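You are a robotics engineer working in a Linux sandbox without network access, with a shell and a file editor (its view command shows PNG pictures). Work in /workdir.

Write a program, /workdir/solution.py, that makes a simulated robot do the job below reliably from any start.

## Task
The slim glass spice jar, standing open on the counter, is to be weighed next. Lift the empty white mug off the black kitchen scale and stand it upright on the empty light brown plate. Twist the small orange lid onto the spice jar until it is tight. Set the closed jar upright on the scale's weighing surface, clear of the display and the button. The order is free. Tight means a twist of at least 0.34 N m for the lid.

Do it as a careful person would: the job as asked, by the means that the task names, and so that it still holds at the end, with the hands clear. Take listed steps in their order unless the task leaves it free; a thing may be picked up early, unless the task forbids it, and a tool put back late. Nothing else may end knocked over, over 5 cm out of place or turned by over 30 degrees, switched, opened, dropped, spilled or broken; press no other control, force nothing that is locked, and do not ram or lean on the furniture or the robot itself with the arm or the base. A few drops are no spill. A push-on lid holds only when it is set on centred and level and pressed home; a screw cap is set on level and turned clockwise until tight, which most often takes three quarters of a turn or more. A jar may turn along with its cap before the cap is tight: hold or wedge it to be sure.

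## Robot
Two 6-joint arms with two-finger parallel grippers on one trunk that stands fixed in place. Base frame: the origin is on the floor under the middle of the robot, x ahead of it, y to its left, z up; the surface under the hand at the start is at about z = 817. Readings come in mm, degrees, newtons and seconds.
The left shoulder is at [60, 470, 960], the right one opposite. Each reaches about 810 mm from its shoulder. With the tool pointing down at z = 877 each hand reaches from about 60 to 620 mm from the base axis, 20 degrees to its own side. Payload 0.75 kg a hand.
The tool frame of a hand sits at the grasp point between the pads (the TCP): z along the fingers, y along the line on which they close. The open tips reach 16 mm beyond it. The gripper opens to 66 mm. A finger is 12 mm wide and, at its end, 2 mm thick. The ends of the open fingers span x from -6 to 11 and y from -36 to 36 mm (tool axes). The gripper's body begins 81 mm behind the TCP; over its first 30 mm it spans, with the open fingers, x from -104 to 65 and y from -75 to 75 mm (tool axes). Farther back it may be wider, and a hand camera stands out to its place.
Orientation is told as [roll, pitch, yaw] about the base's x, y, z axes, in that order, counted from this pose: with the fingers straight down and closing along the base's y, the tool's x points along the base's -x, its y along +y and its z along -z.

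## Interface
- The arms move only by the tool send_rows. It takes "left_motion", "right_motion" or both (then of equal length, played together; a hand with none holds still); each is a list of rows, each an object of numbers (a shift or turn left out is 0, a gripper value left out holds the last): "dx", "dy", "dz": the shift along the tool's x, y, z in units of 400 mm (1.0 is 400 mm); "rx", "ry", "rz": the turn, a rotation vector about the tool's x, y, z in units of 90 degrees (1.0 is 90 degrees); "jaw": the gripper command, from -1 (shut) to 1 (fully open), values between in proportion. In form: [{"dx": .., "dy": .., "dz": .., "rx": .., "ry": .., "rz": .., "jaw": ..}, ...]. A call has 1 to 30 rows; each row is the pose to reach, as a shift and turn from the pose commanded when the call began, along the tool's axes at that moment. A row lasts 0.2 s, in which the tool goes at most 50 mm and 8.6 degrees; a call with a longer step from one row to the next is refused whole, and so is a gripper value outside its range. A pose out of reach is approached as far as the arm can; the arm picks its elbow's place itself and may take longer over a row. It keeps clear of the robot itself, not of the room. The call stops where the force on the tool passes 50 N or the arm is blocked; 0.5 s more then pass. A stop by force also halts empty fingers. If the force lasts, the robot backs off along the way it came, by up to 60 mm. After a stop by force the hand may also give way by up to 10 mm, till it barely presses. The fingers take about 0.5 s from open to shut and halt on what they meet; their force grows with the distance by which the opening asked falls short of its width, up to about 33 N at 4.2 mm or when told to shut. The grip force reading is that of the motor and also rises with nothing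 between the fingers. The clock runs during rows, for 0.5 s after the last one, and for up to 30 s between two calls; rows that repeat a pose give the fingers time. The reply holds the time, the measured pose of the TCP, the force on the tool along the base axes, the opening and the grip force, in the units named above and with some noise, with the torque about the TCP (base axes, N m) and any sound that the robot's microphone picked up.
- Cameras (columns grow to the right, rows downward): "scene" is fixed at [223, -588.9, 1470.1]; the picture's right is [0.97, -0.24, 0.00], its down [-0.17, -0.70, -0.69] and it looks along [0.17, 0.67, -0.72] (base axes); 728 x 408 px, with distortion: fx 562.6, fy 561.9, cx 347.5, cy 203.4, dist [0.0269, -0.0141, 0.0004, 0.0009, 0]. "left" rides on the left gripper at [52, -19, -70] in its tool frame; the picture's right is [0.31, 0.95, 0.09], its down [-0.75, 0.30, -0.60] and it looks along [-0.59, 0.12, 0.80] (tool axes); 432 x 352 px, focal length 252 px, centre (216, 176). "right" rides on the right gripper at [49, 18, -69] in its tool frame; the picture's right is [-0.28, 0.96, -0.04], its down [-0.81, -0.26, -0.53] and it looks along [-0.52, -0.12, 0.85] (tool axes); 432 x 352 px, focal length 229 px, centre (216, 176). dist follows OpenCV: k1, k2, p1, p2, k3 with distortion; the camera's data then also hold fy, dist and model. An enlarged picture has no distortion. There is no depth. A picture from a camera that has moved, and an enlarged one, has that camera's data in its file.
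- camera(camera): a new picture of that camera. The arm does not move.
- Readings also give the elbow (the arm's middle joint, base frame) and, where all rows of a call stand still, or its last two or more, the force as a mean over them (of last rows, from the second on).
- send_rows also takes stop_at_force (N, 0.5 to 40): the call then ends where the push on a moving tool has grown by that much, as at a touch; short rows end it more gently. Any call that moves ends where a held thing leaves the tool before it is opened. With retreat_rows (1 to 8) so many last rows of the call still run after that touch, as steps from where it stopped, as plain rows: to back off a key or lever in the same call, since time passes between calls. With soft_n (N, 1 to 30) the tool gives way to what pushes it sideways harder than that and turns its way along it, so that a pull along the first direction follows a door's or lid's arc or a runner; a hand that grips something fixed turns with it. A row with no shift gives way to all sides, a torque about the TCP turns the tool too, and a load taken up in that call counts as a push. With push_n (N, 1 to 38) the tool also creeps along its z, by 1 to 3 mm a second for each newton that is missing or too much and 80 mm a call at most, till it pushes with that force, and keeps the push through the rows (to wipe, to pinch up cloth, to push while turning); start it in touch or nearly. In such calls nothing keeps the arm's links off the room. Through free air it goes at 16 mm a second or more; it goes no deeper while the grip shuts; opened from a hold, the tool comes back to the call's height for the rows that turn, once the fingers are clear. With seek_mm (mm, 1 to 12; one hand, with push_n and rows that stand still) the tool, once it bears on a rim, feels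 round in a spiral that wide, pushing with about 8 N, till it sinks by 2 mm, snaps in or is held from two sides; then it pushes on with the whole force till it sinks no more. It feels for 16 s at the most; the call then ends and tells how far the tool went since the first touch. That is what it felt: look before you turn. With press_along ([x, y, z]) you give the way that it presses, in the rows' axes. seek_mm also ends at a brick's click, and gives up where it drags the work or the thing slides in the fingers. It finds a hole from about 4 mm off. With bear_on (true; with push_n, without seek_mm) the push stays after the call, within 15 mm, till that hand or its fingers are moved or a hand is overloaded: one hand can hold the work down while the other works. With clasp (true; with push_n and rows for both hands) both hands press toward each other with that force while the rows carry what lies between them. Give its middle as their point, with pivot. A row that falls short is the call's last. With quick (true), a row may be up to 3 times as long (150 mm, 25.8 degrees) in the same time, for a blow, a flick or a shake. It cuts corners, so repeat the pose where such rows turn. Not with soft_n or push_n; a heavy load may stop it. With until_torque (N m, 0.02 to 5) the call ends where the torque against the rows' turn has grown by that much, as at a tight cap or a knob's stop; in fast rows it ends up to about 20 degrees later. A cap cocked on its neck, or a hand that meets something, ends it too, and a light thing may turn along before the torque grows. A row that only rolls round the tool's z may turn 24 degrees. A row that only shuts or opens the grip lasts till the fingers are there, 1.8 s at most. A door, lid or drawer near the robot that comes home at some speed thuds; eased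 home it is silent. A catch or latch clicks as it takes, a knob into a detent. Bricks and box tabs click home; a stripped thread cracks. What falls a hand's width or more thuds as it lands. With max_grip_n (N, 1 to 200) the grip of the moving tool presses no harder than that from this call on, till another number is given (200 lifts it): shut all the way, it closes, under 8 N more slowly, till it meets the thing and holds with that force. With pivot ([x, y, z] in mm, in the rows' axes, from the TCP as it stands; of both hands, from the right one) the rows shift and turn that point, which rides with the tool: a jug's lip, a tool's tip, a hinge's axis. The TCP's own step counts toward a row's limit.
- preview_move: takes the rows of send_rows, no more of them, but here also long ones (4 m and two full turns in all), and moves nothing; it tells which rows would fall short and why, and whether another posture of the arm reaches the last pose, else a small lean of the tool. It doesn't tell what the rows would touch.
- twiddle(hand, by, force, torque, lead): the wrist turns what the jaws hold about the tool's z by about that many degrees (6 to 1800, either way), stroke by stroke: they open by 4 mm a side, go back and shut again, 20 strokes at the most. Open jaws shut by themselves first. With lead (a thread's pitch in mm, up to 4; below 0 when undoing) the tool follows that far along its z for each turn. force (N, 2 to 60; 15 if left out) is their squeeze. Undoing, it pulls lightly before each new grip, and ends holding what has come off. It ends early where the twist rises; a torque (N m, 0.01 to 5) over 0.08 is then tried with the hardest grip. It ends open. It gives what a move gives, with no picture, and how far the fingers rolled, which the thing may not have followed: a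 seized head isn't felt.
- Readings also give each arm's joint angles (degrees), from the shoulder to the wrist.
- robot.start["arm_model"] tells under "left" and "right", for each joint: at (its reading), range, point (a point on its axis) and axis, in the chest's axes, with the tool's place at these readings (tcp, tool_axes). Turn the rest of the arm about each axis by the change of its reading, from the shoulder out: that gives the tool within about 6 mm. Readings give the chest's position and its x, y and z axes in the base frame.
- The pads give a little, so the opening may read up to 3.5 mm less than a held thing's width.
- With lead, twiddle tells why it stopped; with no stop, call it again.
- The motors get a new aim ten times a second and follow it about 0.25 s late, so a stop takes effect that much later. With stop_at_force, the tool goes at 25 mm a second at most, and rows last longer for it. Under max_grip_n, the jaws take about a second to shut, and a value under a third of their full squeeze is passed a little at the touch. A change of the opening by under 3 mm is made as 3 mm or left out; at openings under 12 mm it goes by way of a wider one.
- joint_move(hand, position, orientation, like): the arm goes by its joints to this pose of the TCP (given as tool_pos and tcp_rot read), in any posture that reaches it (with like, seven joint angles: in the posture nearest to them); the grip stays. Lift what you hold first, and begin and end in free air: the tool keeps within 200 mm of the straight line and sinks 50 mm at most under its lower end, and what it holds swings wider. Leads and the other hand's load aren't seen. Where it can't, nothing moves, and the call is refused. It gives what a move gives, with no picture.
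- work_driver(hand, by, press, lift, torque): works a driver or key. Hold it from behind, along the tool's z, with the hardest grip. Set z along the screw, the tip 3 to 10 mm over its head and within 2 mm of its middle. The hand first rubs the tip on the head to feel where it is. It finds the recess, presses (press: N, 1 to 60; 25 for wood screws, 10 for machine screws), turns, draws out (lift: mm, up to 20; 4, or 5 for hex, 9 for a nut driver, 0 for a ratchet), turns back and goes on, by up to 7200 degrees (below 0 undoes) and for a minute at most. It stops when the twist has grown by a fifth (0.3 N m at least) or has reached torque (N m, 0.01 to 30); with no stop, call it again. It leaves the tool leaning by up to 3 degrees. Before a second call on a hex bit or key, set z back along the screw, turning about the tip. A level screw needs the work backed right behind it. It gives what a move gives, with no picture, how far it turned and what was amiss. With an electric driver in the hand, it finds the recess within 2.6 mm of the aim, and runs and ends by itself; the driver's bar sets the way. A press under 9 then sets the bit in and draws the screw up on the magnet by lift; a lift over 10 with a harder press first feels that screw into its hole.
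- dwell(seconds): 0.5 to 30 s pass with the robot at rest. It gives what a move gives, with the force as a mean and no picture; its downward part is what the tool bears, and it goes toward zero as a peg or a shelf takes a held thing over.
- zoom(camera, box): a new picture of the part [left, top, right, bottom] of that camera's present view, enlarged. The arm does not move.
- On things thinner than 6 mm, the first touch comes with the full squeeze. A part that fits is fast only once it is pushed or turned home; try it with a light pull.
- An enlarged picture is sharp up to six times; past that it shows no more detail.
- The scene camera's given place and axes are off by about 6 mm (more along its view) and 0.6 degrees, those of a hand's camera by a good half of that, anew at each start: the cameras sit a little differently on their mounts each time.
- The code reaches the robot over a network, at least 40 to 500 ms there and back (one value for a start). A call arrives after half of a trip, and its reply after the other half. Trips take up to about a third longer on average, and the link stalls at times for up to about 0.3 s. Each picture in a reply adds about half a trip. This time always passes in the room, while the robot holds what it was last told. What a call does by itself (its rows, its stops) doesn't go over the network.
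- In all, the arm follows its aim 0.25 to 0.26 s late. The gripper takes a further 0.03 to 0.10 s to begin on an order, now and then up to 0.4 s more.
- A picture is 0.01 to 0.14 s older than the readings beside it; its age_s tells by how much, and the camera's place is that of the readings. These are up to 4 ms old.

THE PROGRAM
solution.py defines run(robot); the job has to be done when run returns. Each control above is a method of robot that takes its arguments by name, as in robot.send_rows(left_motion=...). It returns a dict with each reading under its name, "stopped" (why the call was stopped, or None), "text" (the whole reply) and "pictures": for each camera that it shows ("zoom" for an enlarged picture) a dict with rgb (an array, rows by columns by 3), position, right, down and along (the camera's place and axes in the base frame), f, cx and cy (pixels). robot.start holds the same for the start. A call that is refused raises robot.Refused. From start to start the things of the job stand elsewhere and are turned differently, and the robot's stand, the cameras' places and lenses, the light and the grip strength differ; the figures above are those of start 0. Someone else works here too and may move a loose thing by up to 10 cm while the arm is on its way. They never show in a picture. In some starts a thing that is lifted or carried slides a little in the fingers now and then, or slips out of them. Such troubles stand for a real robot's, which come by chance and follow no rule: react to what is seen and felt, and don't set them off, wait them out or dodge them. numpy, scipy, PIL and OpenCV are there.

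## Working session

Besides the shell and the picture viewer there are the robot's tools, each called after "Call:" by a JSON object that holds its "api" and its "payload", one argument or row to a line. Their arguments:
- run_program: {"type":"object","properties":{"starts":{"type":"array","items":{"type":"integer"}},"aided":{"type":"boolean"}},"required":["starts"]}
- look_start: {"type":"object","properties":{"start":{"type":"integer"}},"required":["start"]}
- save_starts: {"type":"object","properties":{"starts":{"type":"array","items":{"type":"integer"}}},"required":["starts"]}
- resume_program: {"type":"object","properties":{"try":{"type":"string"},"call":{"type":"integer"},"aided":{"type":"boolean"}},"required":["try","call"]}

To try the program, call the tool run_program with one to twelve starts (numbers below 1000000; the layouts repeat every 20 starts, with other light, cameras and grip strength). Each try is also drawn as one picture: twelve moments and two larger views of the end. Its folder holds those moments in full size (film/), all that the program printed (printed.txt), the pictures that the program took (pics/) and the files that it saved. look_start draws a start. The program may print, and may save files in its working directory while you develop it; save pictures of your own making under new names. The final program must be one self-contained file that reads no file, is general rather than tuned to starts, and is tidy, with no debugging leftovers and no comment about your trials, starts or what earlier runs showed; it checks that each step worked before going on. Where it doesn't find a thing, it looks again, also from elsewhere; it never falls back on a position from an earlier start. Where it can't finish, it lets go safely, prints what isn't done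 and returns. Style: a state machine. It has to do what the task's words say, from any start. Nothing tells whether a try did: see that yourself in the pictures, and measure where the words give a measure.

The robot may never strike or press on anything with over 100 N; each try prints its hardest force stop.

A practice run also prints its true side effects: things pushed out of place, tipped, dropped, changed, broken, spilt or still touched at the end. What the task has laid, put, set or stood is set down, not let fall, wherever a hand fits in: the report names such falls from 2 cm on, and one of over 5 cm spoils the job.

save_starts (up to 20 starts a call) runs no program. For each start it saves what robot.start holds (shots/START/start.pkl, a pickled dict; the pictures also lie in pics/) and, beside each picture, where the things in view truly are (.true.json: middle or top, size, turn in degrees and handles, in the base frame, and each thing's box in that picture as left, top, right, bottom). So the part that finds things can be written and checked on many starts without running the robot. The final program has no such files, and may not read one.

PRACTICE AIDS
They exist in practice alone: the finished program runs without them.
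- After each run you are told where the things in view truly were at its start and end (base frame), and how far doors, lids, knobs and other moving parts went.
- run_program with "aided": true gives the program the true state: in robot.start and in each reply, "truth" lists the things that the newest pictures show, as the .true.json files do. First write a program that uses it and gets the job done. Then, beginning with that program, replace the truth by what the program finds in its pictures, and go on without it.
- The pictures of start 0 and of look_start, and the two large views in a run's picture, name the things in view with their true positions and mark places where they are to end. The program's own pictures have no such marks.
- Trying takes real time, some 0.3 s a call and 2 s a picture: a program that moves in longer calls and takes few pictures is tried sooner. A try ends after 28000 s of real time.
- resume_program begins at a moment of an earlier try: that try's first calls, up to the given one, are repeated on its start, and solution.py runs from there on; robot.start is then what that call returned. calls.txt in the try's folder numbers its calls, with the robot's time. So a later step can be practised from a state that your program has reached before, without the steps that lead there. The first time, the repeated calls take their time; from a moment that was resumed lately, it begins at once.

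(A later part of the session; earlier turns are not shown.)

```bash
cd /workdir && ls dev runs && cat dev/p1_motion.py
```

```text
dev:
an1.py
an2.py
an3.py
an4.py
an5.py
an6.py
base.py
cal_dev.py
clear.py
e1.py
e2.py
e3.py
e4.py
e5.py
e6.py
last.sh
logwrap.py
mont.py
p1_motion.py
t1.py
t2.py
t_common.py
vis0.py

runs:
002_start1
003_start2
004_start0
004_start2
004_start3
004_start8
005_start3
006_start3
007_start3
008_start3
009_start7
010_start3
011_start3
import cv2
import numpy as np
from scipy.spatial.transform import Rotation

UP = np.array([0.0, 0.0, 1.0])
TOOL_DOWN = np.diag([-1.0, 1.0, -1.0])
JAW_OPEN = 66.0
TIP = 16.0


class Trouble(Exception):
    """A step did not work out."""


def unit(v):
    return v / (np.linalg.norm(v, axis=-1, keepdims=True) + 1e-12)


def turn(degrees):
    """Rotation matrix of a rotation vector in degrees."""
    return cv2.Rodrigues(np.radians(np.asarray(degrees, float)))[0]


def turn_vector(matrix):
    return Rotation.from_matrix(matrix).as_rotvec(degrees=True)


def swing(a, b):
    """The smallest rotation vector that takes direction a to direction b."""
    axis = np.cross(a, b)
    return unit(axis) * np.degrees(np.arctan2(np.linalg.norm(axis), a @ b))


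def level(heading):
    return np.array([np.cos(np.radians(heading)), np.sin(np.radians(heading)), 0.0])


def heading_of(v):
    return np.degrees(np.arctan2(v[1], v[0]))


def wrap(angle):
    return (angle + 180.0) % 360.0 - 180.0


def attitude(heading, dip=90.0):
    """Tool axes with the fingers pointing along a heading, dipped below level, closing level."""
    z = level(heading) * np.cos(np.radians(dip)) - UP * np.sin(np.radians(dip))
    y = level(heading + 90.0)
    return np.column_stack([np.cross(y, z), y, z])


def orthonormal(matrix):
    u, _, v = np.linalg.svd(matrix)
    return u @ v


class Arm:
    """Moves one arm in true coordinates, allowing for its joints' offsets and friction."""

    JOINTS = [0, 1, 3, 4, 5, 6]

    def __init__(self, link, side):
        self.link, self.side = link, side
        start = link.reading
        model = start["arm_model"][side]
        chest = orthonormal(np.array(start["chest axes"]).T)
        origin = np.array(start["chest position"])
        self.at = np.array(model["at"])[self.JOINTS]
        self.limits = np.array(model["range"])[self.JOINTS]
        self.points = np.array(model["point"])[self.JOINTS] @ chest.T + origin
        self.axes = unit(np.array(model["axis"])[self.JOINTS]) @ chest.T
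        self.tcp = chest @ model["tcp"] + origin
        self.tool_axes = chest @ orthonormal(np.array(model["tool_axes"]).T)
        self.shoulder = self.points[1]
        self.offsets = np.zeros(6)
        self.aim = self.read_pose()

    def reading(self, name):
        return np.array(self.link.reading[f"{self.side}_{name}"], float)

    @property
    def width(self):
        return float(self.reading("grip_width"))

    def read_pose(self):
        spin = Rotation.from_euler("xyz", self.reading("tcp_rot"), degrees=True).as_matrix()
        return self.reading("tool_pos"), spin @ TOOL_DOWN

    def joints(self):
        return self.solve(*self.read_pose(), self.reading("joint angles")[self.JOINTS])[0]

    def pose(self):
        return self.forward(self.joints() + self.offsets)[:2]

    def forward(self, q):
        """TCP position, tool axes and Jacobian (mm and degrees per degree)."""
        spin, shift = np.eye(3), np.zeros(3)
        axes, points = np.empty((6, 3)), np.empty((6, 3))
        for j in range(6):
            axes[j], points[j] = spin @ self.axes[j], spin @ self.points[j] + shift
            spin = spin @ turn(self.axes[j] * (q[j] - self.at[j]))
            shift = points[j] - spin @ self.points[j]
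        place = spin @ self.tcp + shift
        jacobian = np.vstack([np.radians(np.cross(axes, place - points)).T, axes.T])
        return place, spin @ self.tool_axes, jacobian

    def solve(self, place, axes, seed):
        """Joint angles near the seed for a pose, and whether the arm can take them."""
        q = np.array(seed, float)
        for _ in range(25):
            p, m, jacobian = self.forward(q)
            error = np.r_[place - p, turn_vector(axes @ m.T)]
            if np.abs(error).max() < 0.01:
                return q, bool(np.all((q > self.limits[:, 0] + 2) & (q < self.limits[:, 1] - 2)))
            step = np.linalg.solve(jacobian.T @ jacobian + 1e-4 * np.eye(6), jacobian.T @ error)
            q += step * min(1.0, 20.0 / np.abs(step).max())
        return q, False

    def plan(self, place, axes, step=30.0, start=None):
        """True joint angles along a straight line to a pose, or None if it is out of reach."""
        start = self.joints() + self.offsets if start is None else start
        p0, m0, _ = self.forward(start)
        lean = swing(m0[:, 2], axes[:, 2])
        roll = turn_vector((turn(lean) @ m0).T @ axes)[2]
        for roll in (roll, roll - np.copysign(360.0, roll)):
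            count = int(max(np.linalg.norm(place - p0) / step, np.hypot(np.linalg.norm(lean), roll) / 6.5)) + 1
            path = [start]
            for f in np.arange(1, count + 1) / count:
                q, reached = self.solve(p0 + f * (place - p0), turn(f * lean) @ m0 @ turn(f * roll * UP), path[-1])
                if not reached:
                    break
                path.append(q)
            else:
                return path
        return None

    def lead(self):
        """How far the joints' command lies ahead of their readings."""
        q = self.joints()
        place, axes, jacobian = self.forward(q)
        error = np.r_[self.aim[0] - place, turn_vector(self.aim[1] @ axes.T)]
        return np.linalg.solve(jacobian.T @ jacobian + 1e-3 * np.eye(6), jacobian.T @ error)

    def slack(self, q):
        """The leads below and above which the joints begin to move; the shoulder's grows with its load."""
        reach = np.linalg.norm((self.forward(q)[0] - self.shoulder)[:2])
        return (-np.array([0.15, np.clip(0.004 * reach - 0.6, 0.3, 1.6), 0.4, 0.1, 0.25, 0.1]),
                np.array([0.15, 0.35, 0.35, 0.1, 0.1, 0.1]))

    def send(self, poses, width=None, **options):
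        """Plays commanded poses, split into rows and calls that the robot takes."""
        fine, last = [], self.aim
        for place, axes in poses:
            spin = turn_vector(last[1].T @ axes)
            count = int(max(np.linalg.norm(place - last[0]) / 45.0, np.linalg.norm(spin) / 8.2)) + 1
            fine += [(last[0] + (place - last[0]) * k / count, last[1] @ turn(spin * k / count))
                     for k in range(1, count + 1)]
            last = (place, axes)
        for first in range(0, len(fine), 20):
            p0, m0 = self.aim
            rows = []
            for place, axes in fine[first:first + 20]:
                values = np.r_[m0.T @ (place - p0) / 400.0, turn_vector(m0.T @ axes) / 90.0]
                rows.append(dict(zip(("dx", "dy", "dz", "rx", "ry", "rz"), values.tolist())))
                if width is not None:
                    rows[-1]["jaw"] = float(np.clip(2.0 * width / JAW_OPEN - 1.0, -1.0, 1.0))
            reply = self.link.call("send_rows", **{f"{self.side}_motion": rows}, **options)
            self.aim = self.read_pose() if reply["stopped"] else (place, axes)
            if reply["stopped"]:
                return reply["stopped"]
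        return None

    def follow(self, path, width=None):
        """Runs along true joint angles, leading each joint the way it moves."""
        lead, poses = self.lead(), []
        far = np.abs(path[-1] - path[0])[:3].max() > 8.0
        for before, q in zip(path, path[1:]):
            low, high = self.slack(q)
            lead = np.where(q - before > 0.03, np.maximum(lead, high), lead)
            lead = np.where(q - before < -0.03, np.minimum(lead, low), lead)
            if far:
                lead = np.clip(lead, 1.3 * low, 1.6 * high)
            poses.append(self.forward(q - self.offsets + lead)[:2])
        stopped = self.send(poses, width)
        if stopped:
            raise Trouble(f"the {self.side} arm was stopped: {stopped}")

    def move(self, place, axes=None, within=None, step=30.0, width=None):
        """Goes straight to a pose, then trims till it is there within so many mm."""
        axes = self.pose()[1] if axes is None else axes
        path = self.plan(place, axes, step)
        if path is None:
            raise Trouble(f"the {self.side} arm cannot reach {np.round(place)}")
        self.follow(path, width)
        before = None
        for _ in range(10 if within else 0):
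            q = self.joints() + self.offsets
            p, m, _ = self.forward(q)
            if np.linalg.norm(p - place) < within and np.linalg.norm(turn_vector(m.T @ axes)) < max(0.8, within):
                break
            error = path[-1] - q
            stuck = np.zeros(6) if before is None else (np.abs(q - before) < 0.3 * np.abs(error))
            self.follow([q, path[-1] + stuck * np.clip(error, -0.12, 0.12)])
            before = q

    def relax(self):
        """Takes off whatever push the arm exerts, and stays where it is."""
        q = self.joints()
        self.send([self.forward(q + np.mean(self.slack(q), axis=0))[:2]])

    def jaws(self, width, force=200.0):
        return self.send([self.aim], width, max_grip_n=force)


class Link:
    """The line to the robot; keeps the newest readings."""

    def __init__(self, robot):
        self.robot, self.reading = robot, robot.start

    def call(self, name, **arguments):
        try:
            reply = getattr(self.robot, name)(**arguments)
        except self.robot.Refused as refusal:
            raise Trouble(f"{name} was refused: {refusal}") from refusal
        if "left_tool_pos" in reply:
            self.reading = reply
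        return reply
```

```bash
cd /workdir && cat dev/logwrap.py dev/t_common.py dev/t1.py dev/t2.py dev/vis0.py dev/mont.py
```

```text
import pickle as _pk, traceback as _tb
class _Log:
    def __init__(s, r):
        s.r = r; s.start = r.start; s.Refused = r.Refused; s.log = [('start', {}, r.start)]; s.truth = {}; s.note(r.start)
    def note(s, rep):
        for t in rep.get('truth') or []:
            c = t.get('centre', t.get('top'))
            if t['name'] == 'enamel mug' and c[0] > 565 and c[1] < -125: continue
            s.truth[t['name'] + ('' if 'centre' in t else ' top')] = t
    def __getattr__(s, name):
        def f(**kw):
            rep = getattr(s.r, name)(**kw); s.log.append((name, kw, rep)); s.note(rep); return rep
        return f
def say(*a):
    np.set_printoptions(precision=1, suppress=True, linewidth=250)
    with open('show.txt', 'a') as f: print(len(LOG.log) - 1, *a, file=f)
_run = run
def run(robot):
    global LOG
    LOG = _Log(robot)
    try: _run(LOG)
    except Exception: print(_tb.format_exc()[-900:])
    _pk.dump(LOG.log, open('log.pkl', 'wb'))
import pickle
CAL={3:{'right':([0.7,0.5,-0.4,-3.1,0.1,-2.5],[-2.8,2.1,-1.4]),'left':([0.2,0.3,-0.3,0.2,-0.9,3.],[-2.7,2.3,0.])}}
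def setup(robot):
    global link, L, R
    resumed = robot.start['t'] > 0
    robot.start.setdefault('arm_model', pickle.load(open('/workdir/shots/3/start.pkl','rb'))['arm_model'])
    link = Link(robot); L, R = Arm(link,'left'), Arm(link,'right')
    for a in (L,R):
        o, t = CAL[3][a.side]; J = a.forward(a.at)[2]
        a.offsets = np.array(o) + np.linalg.solve(J, np.r_[t,0,0,0])
    if resumed: L.aim, R.aim = pickle.load(open('/workdir/tmp/aims.pkl','rb'))
def mv(a, p, M=None, **kw):
    n = len(LOG.log); a.move(p, M, **kw); say(a.side, 'calls', len(LOG.log)-n, 'err', a.pose()[0]-p, 'lead', a.lead())
def st(tag=''):
    link.call('camera', camera='left'); l = link.reading; J, C = LOG.truth['spice jar'], LOG.truth['lid']
    say(tag, R.pose()[0], 'y%.0f lead%.1f Tz %.2f'%(l['right_tcp_rot'][2], R.lead()[5], l['right_torque'][2]), 'Fz%.0f w%.1f'%(l['right_ft_force'][2], R.width), '| L', L.pose()[0][:2], 'w%.1f |'%L.width, np.array(J['centre'][:2]).astype(int), 'y%d t%d |'%(J['yaw'],J['tilt']), np.array(C['centre']).astype(int), 't%d rel %d'%(C['tilt'],(J['yaw']-C['yaw'])%360), l['stopped'] or '', [v for k,v in l.items() if 'sound' in k or 'heard' in k] or '')
def roll(deg, step=6, hold=0, **kw):
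    n = int(abs(deg)/step)+1; p, M = R.aim
    return R.send([(p, M@turn(UP*deg*min(1,(i+1)/n))) for i in range(n+hold)], **kw)
def push(d): R.send([(R.aim[0]-d*UP, R.aim[1])])
def run(robot):
    setup(robot); T = robot.truth
    z0 = T['lid']['foot_top_z'][0]
    lid = np.r_[T['lid']['centre'][:2], z0]; jar = np.r_[T['spice jar']['centre'][:2], z0]
    H = -25; M = attitude(H+210)
    mv(R, lid+130*UP, M)
    mv(R, lid+45*UP-M[:,0], M, within=1)
    mv(R, lid+19*UP-M[:,0], M, within=.7, step=8)
    R.jaws(0, 20)
    mv(R, lid+30*UP, M, within=2)
    S = attitude(H, 18); g = jar+52*UP+4*S[:,2]
    mv(L, g-65*level(H)+130*UP, S)
    mv(L, g-65*level(H)+10*UP, S, within=1.5)
    mv(L, g, S, within=1, step=10)
    L.jaws(0)
    mv(R, lid+140*UP, M)
    mv(R, jar+140*UP, M, within=1)
    mv(R, jar+126*UP-M[:,0], M, within=.5)
    st()
    link.call('zoom', camera='scene', box=[180,60,420,260])
    R.send([R.aim])
    pickle.dump((L.aim,R.aim), open('/workdir/tmp/aims.pkl','wb'))
def run(robot):
    setup(robot); link.call('camera', camera='scene'); T = robot.truth
    z0 = 827; H = -25; S = attitude(H, 18)
    o = []
    for d in (-12,-8,-2,1,4,7,10,13,8):
        jar = np.r_[T['spice jar']['centre'][:2], z0]
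        L.jaws(60); L.move(jar+52*UP-d*S[:,2], S, within=1); L.jaws(0); link.call('camera', camera='left')
        o.append((d, L.width, T['spice jar']['yaw']))
    say(o)
    jar = np.r_[T['spice jar']['centre'][:2], z0]
    M = attitude(H+210); p = R.pose()[0]; p[:2] += jar[:2]-T['lid']['centre'][:2]
    mv(R, p, M, within=1); st()
    for z in range(120, 95, -4):
        p[2] = z0+z; R.move(p, M); st()
    for k in range(4):
        roll(60); st('turned')
        R.relax(); p = R.pose()[0] if k == 0 else p-UP*.6
        R.jaws(50); R.move(p, M, within=1); R.jaws(0); st('gripped')
    R.send([R.aim])
    pickle.dump((L.aim,R.aim), open('/workdir/tmp/aims2.pkl','wb'))
    say('ckpt')
    for k in range(16):
        roll(4, hold=2); st()
import sys; sys.path.insert(0,'/workdir/dev')
from base import *; from mont import mont
from scipy.optimize import least_squares
from scipy.ndimage import map_coordinates
class Cam:
    def __init__(s,c=None,C=None,R=None):
        s.c=c; s.C=np.array(c['position']) if C is None else C
        if R is None:
            U,_,V=np.linalg.svd(np.column_stack([c['right'],c['down'],c['along']])); R=U@V
        s.R=R
    def proj(s,P):
        v=(P-s.C)@s.R; z=np.maximum(v[...,2],1); x=v[...,0]/z; y=v[...,1]/z; c=s.c
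        if 'dist' in c:
            k1,k2,p1,p2,k3=c['dist']; r2=x*x+y*y; k=1+r2*(k1+r2*(k2+r2*k3))
            x,y=x*k+2*p1*x*y+p2*(r2+2*x*x), y*k+p1*(r2+2*y*y)+2*p2*x*y
        return np.stack([c['cx']-.5+c['f']*x, c['cy']-.5+c.get('fy',c['f'])*y],-1)
    def moved(s,x,piv):
        D=Rot.from_rotvec(np.radians(x[:3])).as_matrix()
        return Cam(s.c,piv+D@(s.C-piv)+x[3:6],D@s.R)
def ring(c,r,z,n,C=None,side=0):
    a=np.arange(n)*2*np.pi/n; e=np.stack([np.cos(a),np.sin(a),0*a],1)
    P=np.r_[c[:2],z]+r*e; T=np.stack([-e[:,1],e[:,0],0*a],1)
    if side:
        k=((C-P)*e).sum(1)*side>0; P,T=P[k],T[k]
    return P,T
def rrect(c,yaw,w,l,r,z,step=8):
    P=[];T=[]
    for k,(sx,sy) in enumerate([(1,1),(-1,1),(-1,-1),(1,-1)]):
        for a in np.radians(k*90+np.array([15,45,75])):
            P.append([sx*(w/2-r)+r*np.cos(a),sy*(l/2-r)+r*np.sin(a)]);T.append([-np.sin(a),np.cos(a)])
    for s in (1,-1):
        for t in np.arange(-l/2+r,l/2-r+.1,step): P.append([s*w/2,t]);T.append([0,s])
        for t in np.arange(-w/2+r,w/2-r+.1,step): P.append([t,s*l/2]);T.append([-s,0])
    a=np.radians(yaw); M=np.array([[np.cos(a),-np.sin(a)],[np.sin(a),np.cos(a)]])
    P=np.array(P)@M.T+c[:2];T=np.array(T)@M.T
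    return np.c_[P,np.full(len(P),z)],np.c_[T,np.zeros(len(T))]
def samp(im,U):
    sh=U.shape[:-1]; U=U.reshape(-1,2).astype(np.float32); n=len(U); m=-(-n//1024)
    U=np.resize(U,(m*1024,2)).reshape(m,1024,2)
    o=cv2.remap(im,U,None,cv2.INTER_LINEAR,borderMode=cv2.BORDER_CONSTANT)
    return o.reshape((m*1024,)+im.shape[2:])[:n].reshape(sh+im.shape[2:])
def truth_of(L):
    T={}
    for n,kw,r in L:
        for t in r.get('truth',[]):
            c=t.get('centre',t.get('top'))
            if t['name']=='enamel mug' and c[0]>560 and c[1]<-100: T['omug%d'%c[1]]=t; continue
            T.setdefault(t['name']+('' if 'centre' in t else ' top'),t)
    return T
def fk(m,q,upto=7):
    R=np.eye(3); t=np.zeros(3)
    for j in range(upto):
        a=np.array(m['axis'][j]); 
        if not a.any(): continue
        D=Rot.from_rotvec(a/np.linalg.norm(a)*np.radians(q[j]-m['at'][j])).as_matrix(); p=np.array(m['point'][j])
        t=t+R@(p-D@p); R=R@D
    U,_,V=np.linalg.svd(np.array(m['tool_axes']).T)
    return R@m['tcp']+t+[0,0,960], R@U@V
JJ=[0,1,3,4,5,6]
def jac(m,q):
    p,M=fk(m,q); J=[]
    for j in JJ:
        qq=np.array(q,float); qq[j]+=.01; p1,M1=fk(m,qq)
        J.append(np.r_[(p1-p)/1000,Rot.from_matrix(M1@M.T).as_rotvec()]/np.radians(.01))
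    return np.array(J).T
def ik(m,q,p,M):
    q=np.array(q,float)
    for _ in range(8):
        p0,M0=fk(m,q); q[JJ]+=np.degrees(np.linalg.solve(jac(m,q),np.r_[(p-p0)/1000,Rot.from_matrix(M@M0.T).as_rotvec()]))
    return q
import sys, cv2, numpy as np
def mont(ims, cols, out, scale=1.0):
    h=max(i.shape[0] for i in ims); w=max(i.shape[1] for i in ims)
    P=[]
    for i in ims:
        a=np.zeros((h,w,3),np.uint8); a[:i.shape[0],:i.shape[1]]=i; P.append(a)
    while len(P)%cols: P.append(np.zeros((h,w,3),np.uint8))
    M=np.vstack([np.hstack(P[k:k+cols]) for k in range(0,len(P),cols)])
    if scale!=1: M=cv2.resize(M,None,fx=scale,fy=scale,interpolation=cv2.INTER_AREA if scale<1 else cv2.INTER_CUBIC)
    cv2.imwrite(out,M)
if __name__=='__main__':
    cols=int(sys.argv[1]); scale=float(sys.argv[2]); g=float(sys.argv[3])
    ims=[]
    for f in sys.argv[4:]:
        im=cv2.imread(f); im=((im/255.)**g*255).astype(np.uint8)
        cv2.putText(im,f.split('/')[-1][:-4],(3,14),0,0.5,(0,255,255),1); ims.append(im)
    mont(ims,cols,'/workdir/tmp/v.png',scale)
```

```bash
cd /workdir && cat dev/an3.py dev/an4.py; cat shots/0/pics/000_scene.true.json | head -c 2500; ls shots/0 shots/0/pics
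```

```text
from vis0 import *
def model(T,C):
    z0=T['lid']['foot_top_z'][0]; out=[]
    out.append(ring(np.array(T['plate']['centre']),94,z0+22.5,60))
    out.append(rrect(np.array(T['kitchen scale']['centre']),T['kitchen scale']['yaw'],170,220,20,z0+16))
    c=np.array(T['lid']['centre']); out.append(ring(c,19.3,z0+17.5,40,C,-1)); out.append(ring(c,19.5,z0,40,C,1))
    for k,t in T.items():
        if 'mug' in k: out.append(ring(np.array(t['centre'])-16*np.array([np.cos(np.radians(t['yaw'])),np.sin(np.radians(t['yaw'])),0]),39.6,t['foot_top_z'][1]-1.7,50))
    return np.vstack([o[0] for o in out]),np.vstack([o[1] for o in out])
def solve(c,piv,T,x0=None):
    lab=cv2.cvtColor(c['rgb'].astype(np.float32)/255,cv2.COLOR_RGB2Lab); cam=Cam(c)
    P,Tn=model(T,cam.C)
    ok=c['mask'].astype(np.float32)
    def score(x,G):
        cm=cam.moved(x,piv); U=cm.proj(P); t=cm.proj(P+Tn)-U; t/=np.linalg.norm(t,axis=1)[:,None]+1e-9
        g=samp(G,U); e=np.linalg.norm(g[:,:3]*t[:,1:2]-g[:,3:]*t[:,:1],axis=1); f=np.linalg.norm(g[:,:3]*t[:,:1]+g[:,3:]*t[:,1:2],axis=1)
        return ((e-f)/(e+f+.7)*samp(ok,U)).sum()
    def grad(s):
        b=cv2.GaussianBlur(lab,(0,0),s); return np.dstack([cv2.Sobel(b,-1,1,0)/8,cv2.Sobel(b,-1,0,1)/8])
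    G=grad(2.); best=(-1e9,None)
    rng=np.random.default_rng(0)
    X=np.c_[rng.normal(0,3,(1500,3)),rng.normal(0,4,(1500,3))]
    for it in range(5):
        S=np.array([score(x,G) for x in X]); o=np.argsort(-S)[:20]
        X=np.vstack([X[o],np.repeat(X[o],20,0)+rng.normal(0,1,(400,6))*[.7,.7,.7,2.5,2.5,2.5]*.7**it])
    x=X[0]; b=cv2.GaussianBlur(lab,(0,0),.7)
    for w in (4,3,2,2):
        cm=cam.moved(x,piv); U=cm.proj(P); t=cm.proj(P+Tn)-U; t/=np.linalg.norm(t,axis=1)[:,None]+1e-9; N=np.c_[t[:,1],-t[:,0]]
        d=np.arange(-w,w+.1,.25); Q=U[:,None]+N[:,None]*d[None,:,None]
        g=np.linalg.norm(samp(b,Q+N[:,None]*.5)-samp(b,Q-N[:,None]*.5),axis=-1); k=(g*np.exp(-(d/w)**2)).argmax(1)
        for _ in range(4):
            ii=np.arange(len(k)); k=np.clip(k,1,len(d)-2); k=k+np.argmax([g[ii,k-1],g[ii,k],g[ii,k+1]],0)-1
        good=(samp(ok,Q).min(1)>.99)&(k>0)&(k<len(d)-1)&(g.max(1)>1.5); E=U+N*d[k][:,None]
        f=lambda x: np.r_[((cam.moved(x,piv).proj(P[good])-E[good])*N[good]).sum(1),x[3:]/15]
        r=least_squares(f,x,loss='cauchy',f_scale=.6); x=r.x
    sd=np.sqrt(np.diag(np.linalg.inv(r.jac.T@r.jac+1e-9*np.eye(6))))
    im=c['rgb'][:,:,::-1].copy()
    for u in cam.moved(x,piv).proj(P): cv2.circle(im,tuple(np.clip(u.round(),-9,999).astype(int)),1,(0,255,0),-1)
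    solve.obs=(P[good],E[good],N[good])
    return x,sd,np.mean(np.abs(r.fun)<.8),good.sum(),im
if __name__=='__main__':
  out={}
  for st in [0,2,3,8]:
    L=pickle.load(open(f'/workdir/runs/004_start{st}/log.pkl','rb')); T=truth_of(L); ims=[]
    for h in ['right','left']:
        V=[(r['pictures'][h],L[i-1][2]) for i,(n,kw,r) in enumerate(L) if n=='camera' and h in r['pictures']]
        m=np.percentile([v[0]['rgb'].max(2) for v in V],70,axis=0)>70
        m=cv2.erode(m.astype(np.uint8),np.ones((7,7)),borderValue=0)
        for c,r in V:
            c['mask']=m; x,sd,fr,n,im=solve(c,np.array(r[h+'_tool_pos']),T); ims.append(im)
            out.setdefault((st,h),[]).append((x,sd,fr,n,r,{k:v for k,v in c.items() if k not in('rgb','mask')},solve.obs))
            if st in (3,8) and h=='right': print(st,h[0],np.array(r[h+'_tool_pos']).round(),np.round(r[h+'_tcp_rot'])[1:],x,'%.1f %.2f'%(sd[3:].max(),fr),n)
    if st==3: mont(ims,6,'/workdir/tmp/v.png',.7)
  pickle.dump(out,open('/workdir/tmp/poses.pkl','wb'))
from vis0 import *
D=pickle.load(open('/workdir/tmp/poses.pkl','rb'))
for (st,h),V in D.items():
    S=pickle.load(open(f'/workdir/shots/{st}/start.pkl','rb')); m=S['arm_model'][h]
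    e=[fk(m,v[4][h+'_joint angles'])[0]-v[4][h+'_tool_pos'] for v in V]
    mounts=[(rpy(*v[4][h+'_tcp_rot']).T@(v[5]['position']-v[4][h+'_tool_pos'])) for v in V]
    def cam(x,v):
        r,c=v[4],v[5]; q=np.array(r[h+'_joint angles']); p0,M0=fk(m,q); p1,M1=fk(m,q+np.insert(x[:6],2,0)); cm=Cam(c)
        return Cam(c,p1+M1@(M0.T@(cm.C-p0)+x[6:9])+x[12:15], M1@Rot.from_rotvec(np.radians(x[9:12])).as_matrix()@M0.T@cm.R),p1+x[12:15]-p0,np.degrees(Rot.from_matrix(M1@M0.T).as_rotvec())
    def f(x,parts=False):
        o=[((cam(x,v)[0].proj(v[6][0])-v[6][1])*v[6][2]).sum(1) for v in V]
        return o if parts else np.concatenate(o+[x/np.r_[[3]*6,[3]*3,[.4]*3,[3]*3]*.5])
    r=least_squares(f,np.zeros(15),loss='soft_l1'); r=least_squares(f,r.x,loss='cauchy',f_scale=.7)
    print(st,h,'fk',np.abs(e).max().round(1),'mount sd',np.std(mounts,0),'q',r.x[:6],'cam',r.x[6:12],'base',r.x[12:],'\n    med',np.array([np.median(np.abs(o)) for o in f(r.x,1)]),'tcp err',cam(r.x,V[7])[1:])
{"time_s": 0.0, "things": [{"name": "enamel mug", "centre": [462.0, 23.0, 875.0], "size": [118.0, 86.0, 80.0], "yaw": 89.0, "tilt": 0, "foot_top_z": [835.0, 915.0], "handles": [[463.0, 80.0, 886.0]], "box": [379, 137, 438, 213]}, {"name": "spice jar", "centre": [377.0, -167.0, 867.0], "size": [43.0, 43.0, 100.0], "yaw": -56.0, "tilt": 0, "foot_top_z": [817.0, 917.0], "box": [368, 247, 403, 315]}, {"name": "kitchen scale tare button", "centre": [357.0, -46.0, 836.0], "handles": [[357.0, -46.0, 837.0]], "moves": "slides", "axis": [0.0, 0.0, -1.0], "now": -0.0, "shut_open": [0.0, 2.0], "box": [343, 227, 355, 237]}, {"name": "kitchen scale", "centre": [444.0, 8.0, 826.0], "size": [170.0, 220.0, 18.0], "yaw": -91.0, "tilt": 0, "foot_top_z": [817.0, 835.0], "box": [320, 156, 475, 250]}, {"name": "plate", "centre":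 [423.0, 279.0, 828.0], "size": [188.0, 188.0, 24.0], "yaw": -76.0, "tilt": 0, "foot_top_z": [817.0, 840.0], "box": [293, 72, 393, 130]}, {"name": "lid", "centre": [497.0, -238.0, 826.0], "size": [39.0, 39.0, 18.0], "yaw": 61.0, "tilt": 0, "foot_top_z": [817.0, 835.0], "box": [470, 309, 502, 342]}, {"name": "teaspoon", "centre": [653.0, -84.0, 824.0], "size": [140.0, 29.0, 14.0], "yaw": 124.0, "tilt": 0, "foot_top_z": [817.0, 831.0], "handles": [[664.0, -101.0, 823.0]], "box": [501, 197, 583, 249]}]}shots/0:
pics
start.pkl

shots/0/pics:
000_left.json
000_left.png
000_left.true.json
000_right.json
000_right.png
000_right.true.json
000_scene.json
000_scene.png
000_scene.true.json
```

View /workdir/start0/pics/000_scene.png

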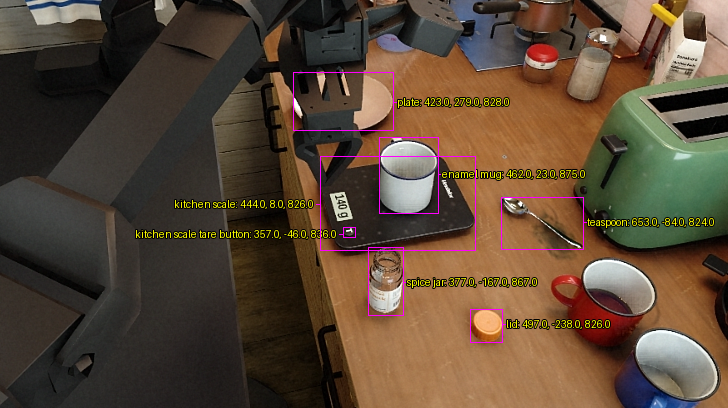

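Call:
{"api": "save_starts", "payload": {
  "starts": [20,21,22,23,24,25,26,27,28,29,30,31,32,33,34,35,36,37,38,39]
}}

```text
shots/20: start.pkl, pics/000_scene.true.json, pics/000_right.true.json, pics/000_left.true.json
shots/21: start.pkl, pics/000_scene.true.json, pics/000_right.true.json, pics/000_left.true.json
shots/22: start.pkl, pics/000_scene.true.json, pics/000_right.true.json, pics/000_left.true.json
shots/23: start.pkl, pics/000_scene.true.json, pics/000_right.true.json, pics/000_left.true.json
shots/24: start.pkl, pics/000_scene.true.json, pics/000_right.true.json, pics/000_left.true.json
shots/25: start.pkl, pics/000_scene.true.json, pics/000_right.true.json, pics/000_left.true.json
shots/26: start.pkl, pics/000_scene.true.json, pics/000_right.true.json, pics/000_left.true.json
shots/27: start.pkl, pics/000_scene.true.json, pics/000_right.true.json, pics/000_left.true.json
shots/28: start.pkl, pics/000_scene.true.json, pics/000_right.true.json, pics/000_left.true.json
shots/29: start.pkl, pics/000_scene.true.json, pics/000_right.true.json, pics/000_left.true.json
shots/30: start.pkl, pics/000_scene.true.json, pics/000_right.true.json, pics/000_left.true.json
shots/31: start.pkl, pics/000_scene.true.json, pics/000_right.true.json, pics/000_left.true.json
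shots/32: start.pkl, pics/000_scene.true.json, pics/000_right.true.json, pics/000_left.true.json
shots/33: start.pkl, pics/000_scene.true.json, pics/000_right.true.json, pics/000_left.true.json
shots/34: start.pkl, pics/000_scene.true.json, pics/000_right.true.json, pics/000_left.true.json
shots/35: start.pkl, pics/000_scene.true.json, pics/000_right.true.json, pics/000_left.true.json
shots/36: start.pkl, pics/000_scene.true.json, pics/000_right.true.json, pics/000_left.true.json
shots/37: start.pkl, pics/000_scene.true.json, pics/000_right.true.json, pics/000_left.true.json
shots/38: start.pkl, pics/000_scene.true.json, pics/000_right.true.json, pics/000_left.true.json
shots/39: start.pkl, pics/000_scene.true.json, pics/000_right.true.json, pics/000_left.true.json
```

```bash
cd /workdir && cat > dev/tr.py <<'E'
import json, glob, numpy as np, pickle
def truth(s):
    T={}
    for f in glob.glob(f'/workdir/shots/{s}/pics/*.true.json'):
        for t in json.load(open(f))['things']:
            c=t.get('centre',t.get('top'))
            if t['name']=='enamel mug' and c[0]>560 and c[1]<-100: T['omug%d'%c[1]]=t; continue
            T.setdefault(t['name']+('' if 'centre' in t else ' top'),t)
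    return T
def start(s): return pickle.load(open(f'/workdir/shots/{s}/start.pkl','rb'))
E
cd dev && python3 -c "
from tr import *
for s in range(0,20):
    a,b=truth(s),truth(s+20)
    o=[]
    for k in ['plate','kitchen scale','enamel mug','spice jar','lid']:
        if k in a and k in b: o.append((list((np.array(b[k]['centre'])-a[k]['centre']).astype(int).tolist()), int(b[k]['yaw']-a[k]['yaw']), int(np.abs(np.array(b[k]['size'])-a[k]['size']).max())))
        else: o.append(None)
    if s<6: print(s,o)
    A,B=start(s),start(s+20)
    if s<6: print('   ',np.round(A['pictures']['scene']['position']),np.round(B['pictures']['scene']['position']), A['left_tool_pos'],B['left_tool_pos'])
for s in range(20):
    a=truth(s); a.update(truth(s+20))
    print(s,[ (int(a[k]['centre'][0]),int(a[k]['centre'][1])) if k in a else None for k in ['plate','kitchen scale','enamel mug','spice jar','lid']], a['kitchen scale']['yaw'], a['enamel mug']['yaw'], [tuple(int(v) for v in a[k]['centre'][:2]) for k in a if k.startswith('omug')][:2])
"; cd ..; python3 dev/mont.py 4 0.5 1 shots/2?/pics/000_scene.png shots/3?/pics/000_scene.png
```

```text
0 [([0, 0, 0], 0, 0), ([0, 0, 0], 0, 0), ([0, 0, 0], 0, 0), ([0, 0, 0], 0, 0), ([0, 0, 0], 0, 0)]
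    [ 223. -589. 1470.] [ -53. -394. 1545.] [335.1, 116.7, 1042.5] [274.8, 96.3, 1071.6]
1 [([0, 0, 0], 0, 0), ([0, 0, 0], 0, 0), ([0, 0, 0], 0, 0), ([0, 0, 0], 0, 0), ([0, 0, 0], 0, 0)]
    [ -96. -370. 1449.] [ -56. -349. 1508.] [326.2, 139.1, 1018.6] [268.8, 110.0, 1082.6]
2 [([0, 0, 0], 0, 0), ([0, 0, 0], 0, 0), ([0, 0, 0], 0, 0), ([-1, 0, 0], 0, 0), ([0, 0, 0], 0, 0)]
    [ 890.  291. 1463.] [ 609. -404. 1490.] [316.7, 159.4, 1074.2] [273.4, 98.7, 1080.7]
3 [([0, 0, 0], 0, 0), ([0, 0, 0], 0, 0), ([0, 0, 0], 0, 0), ([0, 0, 0], 0, 0), ([0, 0, 0], 0, 0)]
    [ 784.  457. 1483.] [ 694.  532. 1480.] [347.0, 71.8, 1031.5] [284.7, 58.8, 1084.7]
4 [([0, 0, 0], 0, 0), ([0, 0, 0], 0, 0), ([0, 0, 0], 0, 0), ([0, 0, 0], 0, 0), ([0, 0, 0], 0, 0)]
    [ 738.  227. 1601.] [ -56. -388. 1465.] [321.4, 148.3, 1016.9] [271.0, 104.1, 1085.5]
5 [([0, 0, 0], 0, 0), ([0, 0, 0], 0, 0), ([0, 0, 0], 0, 0), ([0, 0, 0], 0, 0), ([0, 0, 0], 0, 0)]
    [  17.  697. 1223.] [  78.  716. 1242.] [270.0, 107.2, 1091.6] [274.2, 96.1, 1082.6]
0 [(423, 279), (444, 8), (462, 23), (377, -167), (497, -238)] -91.0 89.0 []
1 [(429, 298), (418, 38), (431, 58), (386, -122), (463, -171)] -73.0 107.0 [(649, -212), (662, -337)]
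2 [(450, 285), (415, 80), (431, 98), (332, -99), (423, -79)] -80.0 100.0 [(634, -139), (654, -262)]
3 [(533, 205), (421, -60), (442, -50), (330, -174), (433, -245)] -105.0 75.0 [(601, -295), (597, -420)]
4 [(444, 279), (407, 27), (427, 40), (308, -101), (409, -105)] -98.0 82.0 [(577, -217), (574, -342)]
5 [(488, 231), (423, 34), (442, 47), (370, -100), (476, -189)] -95.0 85.0 [(609, -223), (609, -349)]
6 [(491, 293), (425, 73), (442, 88), (355, -80), (530, -108)] -89.0 91.0 [(637, -153), (656, -276)]
7 [(432, 222), (443, -19), (462, -6), (361, -141), (461, -182)] -97.0 83.0 [(644, -233), (653, -358)]
8 [(560, 154), (455, -38), (477, -31), (385, -185), (550, -227)] -112.0 68.0 [(646, -309), (641, -434)]
9 [(373, 296), (425, 14), (444, 27), (392, -138), (543, -134)] -96.0 84.0 [(645, -236), (656, -360)]
10 [(408, 315), (432, 71), (450, 85), (342, -67), (521, -152)] -93.0 87.0 [(639, -156), (653, -281)]
11 [(524, 223), (456, -16), (475, -1), (365, -150), (552, -210)] -92.0 88.0 [(664, -246), (663, -371)]
12 [(359, 333), (404, 56), (419, 74), (405, -68), (520, -89)] -82.0 98.0 [(635, -145)]
13 [(500, 259), (445, 37), (466, 47), (364, -116), (452, -133)] -105.0 75.0 [(629, -224), (631, -349)]
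14 [(366, 180), (389, -49), (408, -35), (278, -186), (444, -256)] -95.0 85.0 [(577, -288)]
15 [(527, 235), (460, -20), (478, -5), (349, -147), (445, -191)] -90.0 90.0 [(639, -252), (634, -377)]
16 [(422, 193), (429, -16), (448, -2), (347, -152), (499, -267)] -95.0 85.0 [(607, -289), (603, -414)]
17 [(476, 295), (404, 23), (422, 37), (393, -100), (501, -141)] -93.0 87.0 [(620, -196), (637, -320)]
18 [(538, 250), (453, 4), (471, 19), (428, -151), (486, -203)] -91.0 89.0 [(664, -242)]
19 [(568, 295), (464, 25), (484, 37), (402, -110), (485, -116)] -99.0 81.0 [(658, -212), (657, -337)]
```

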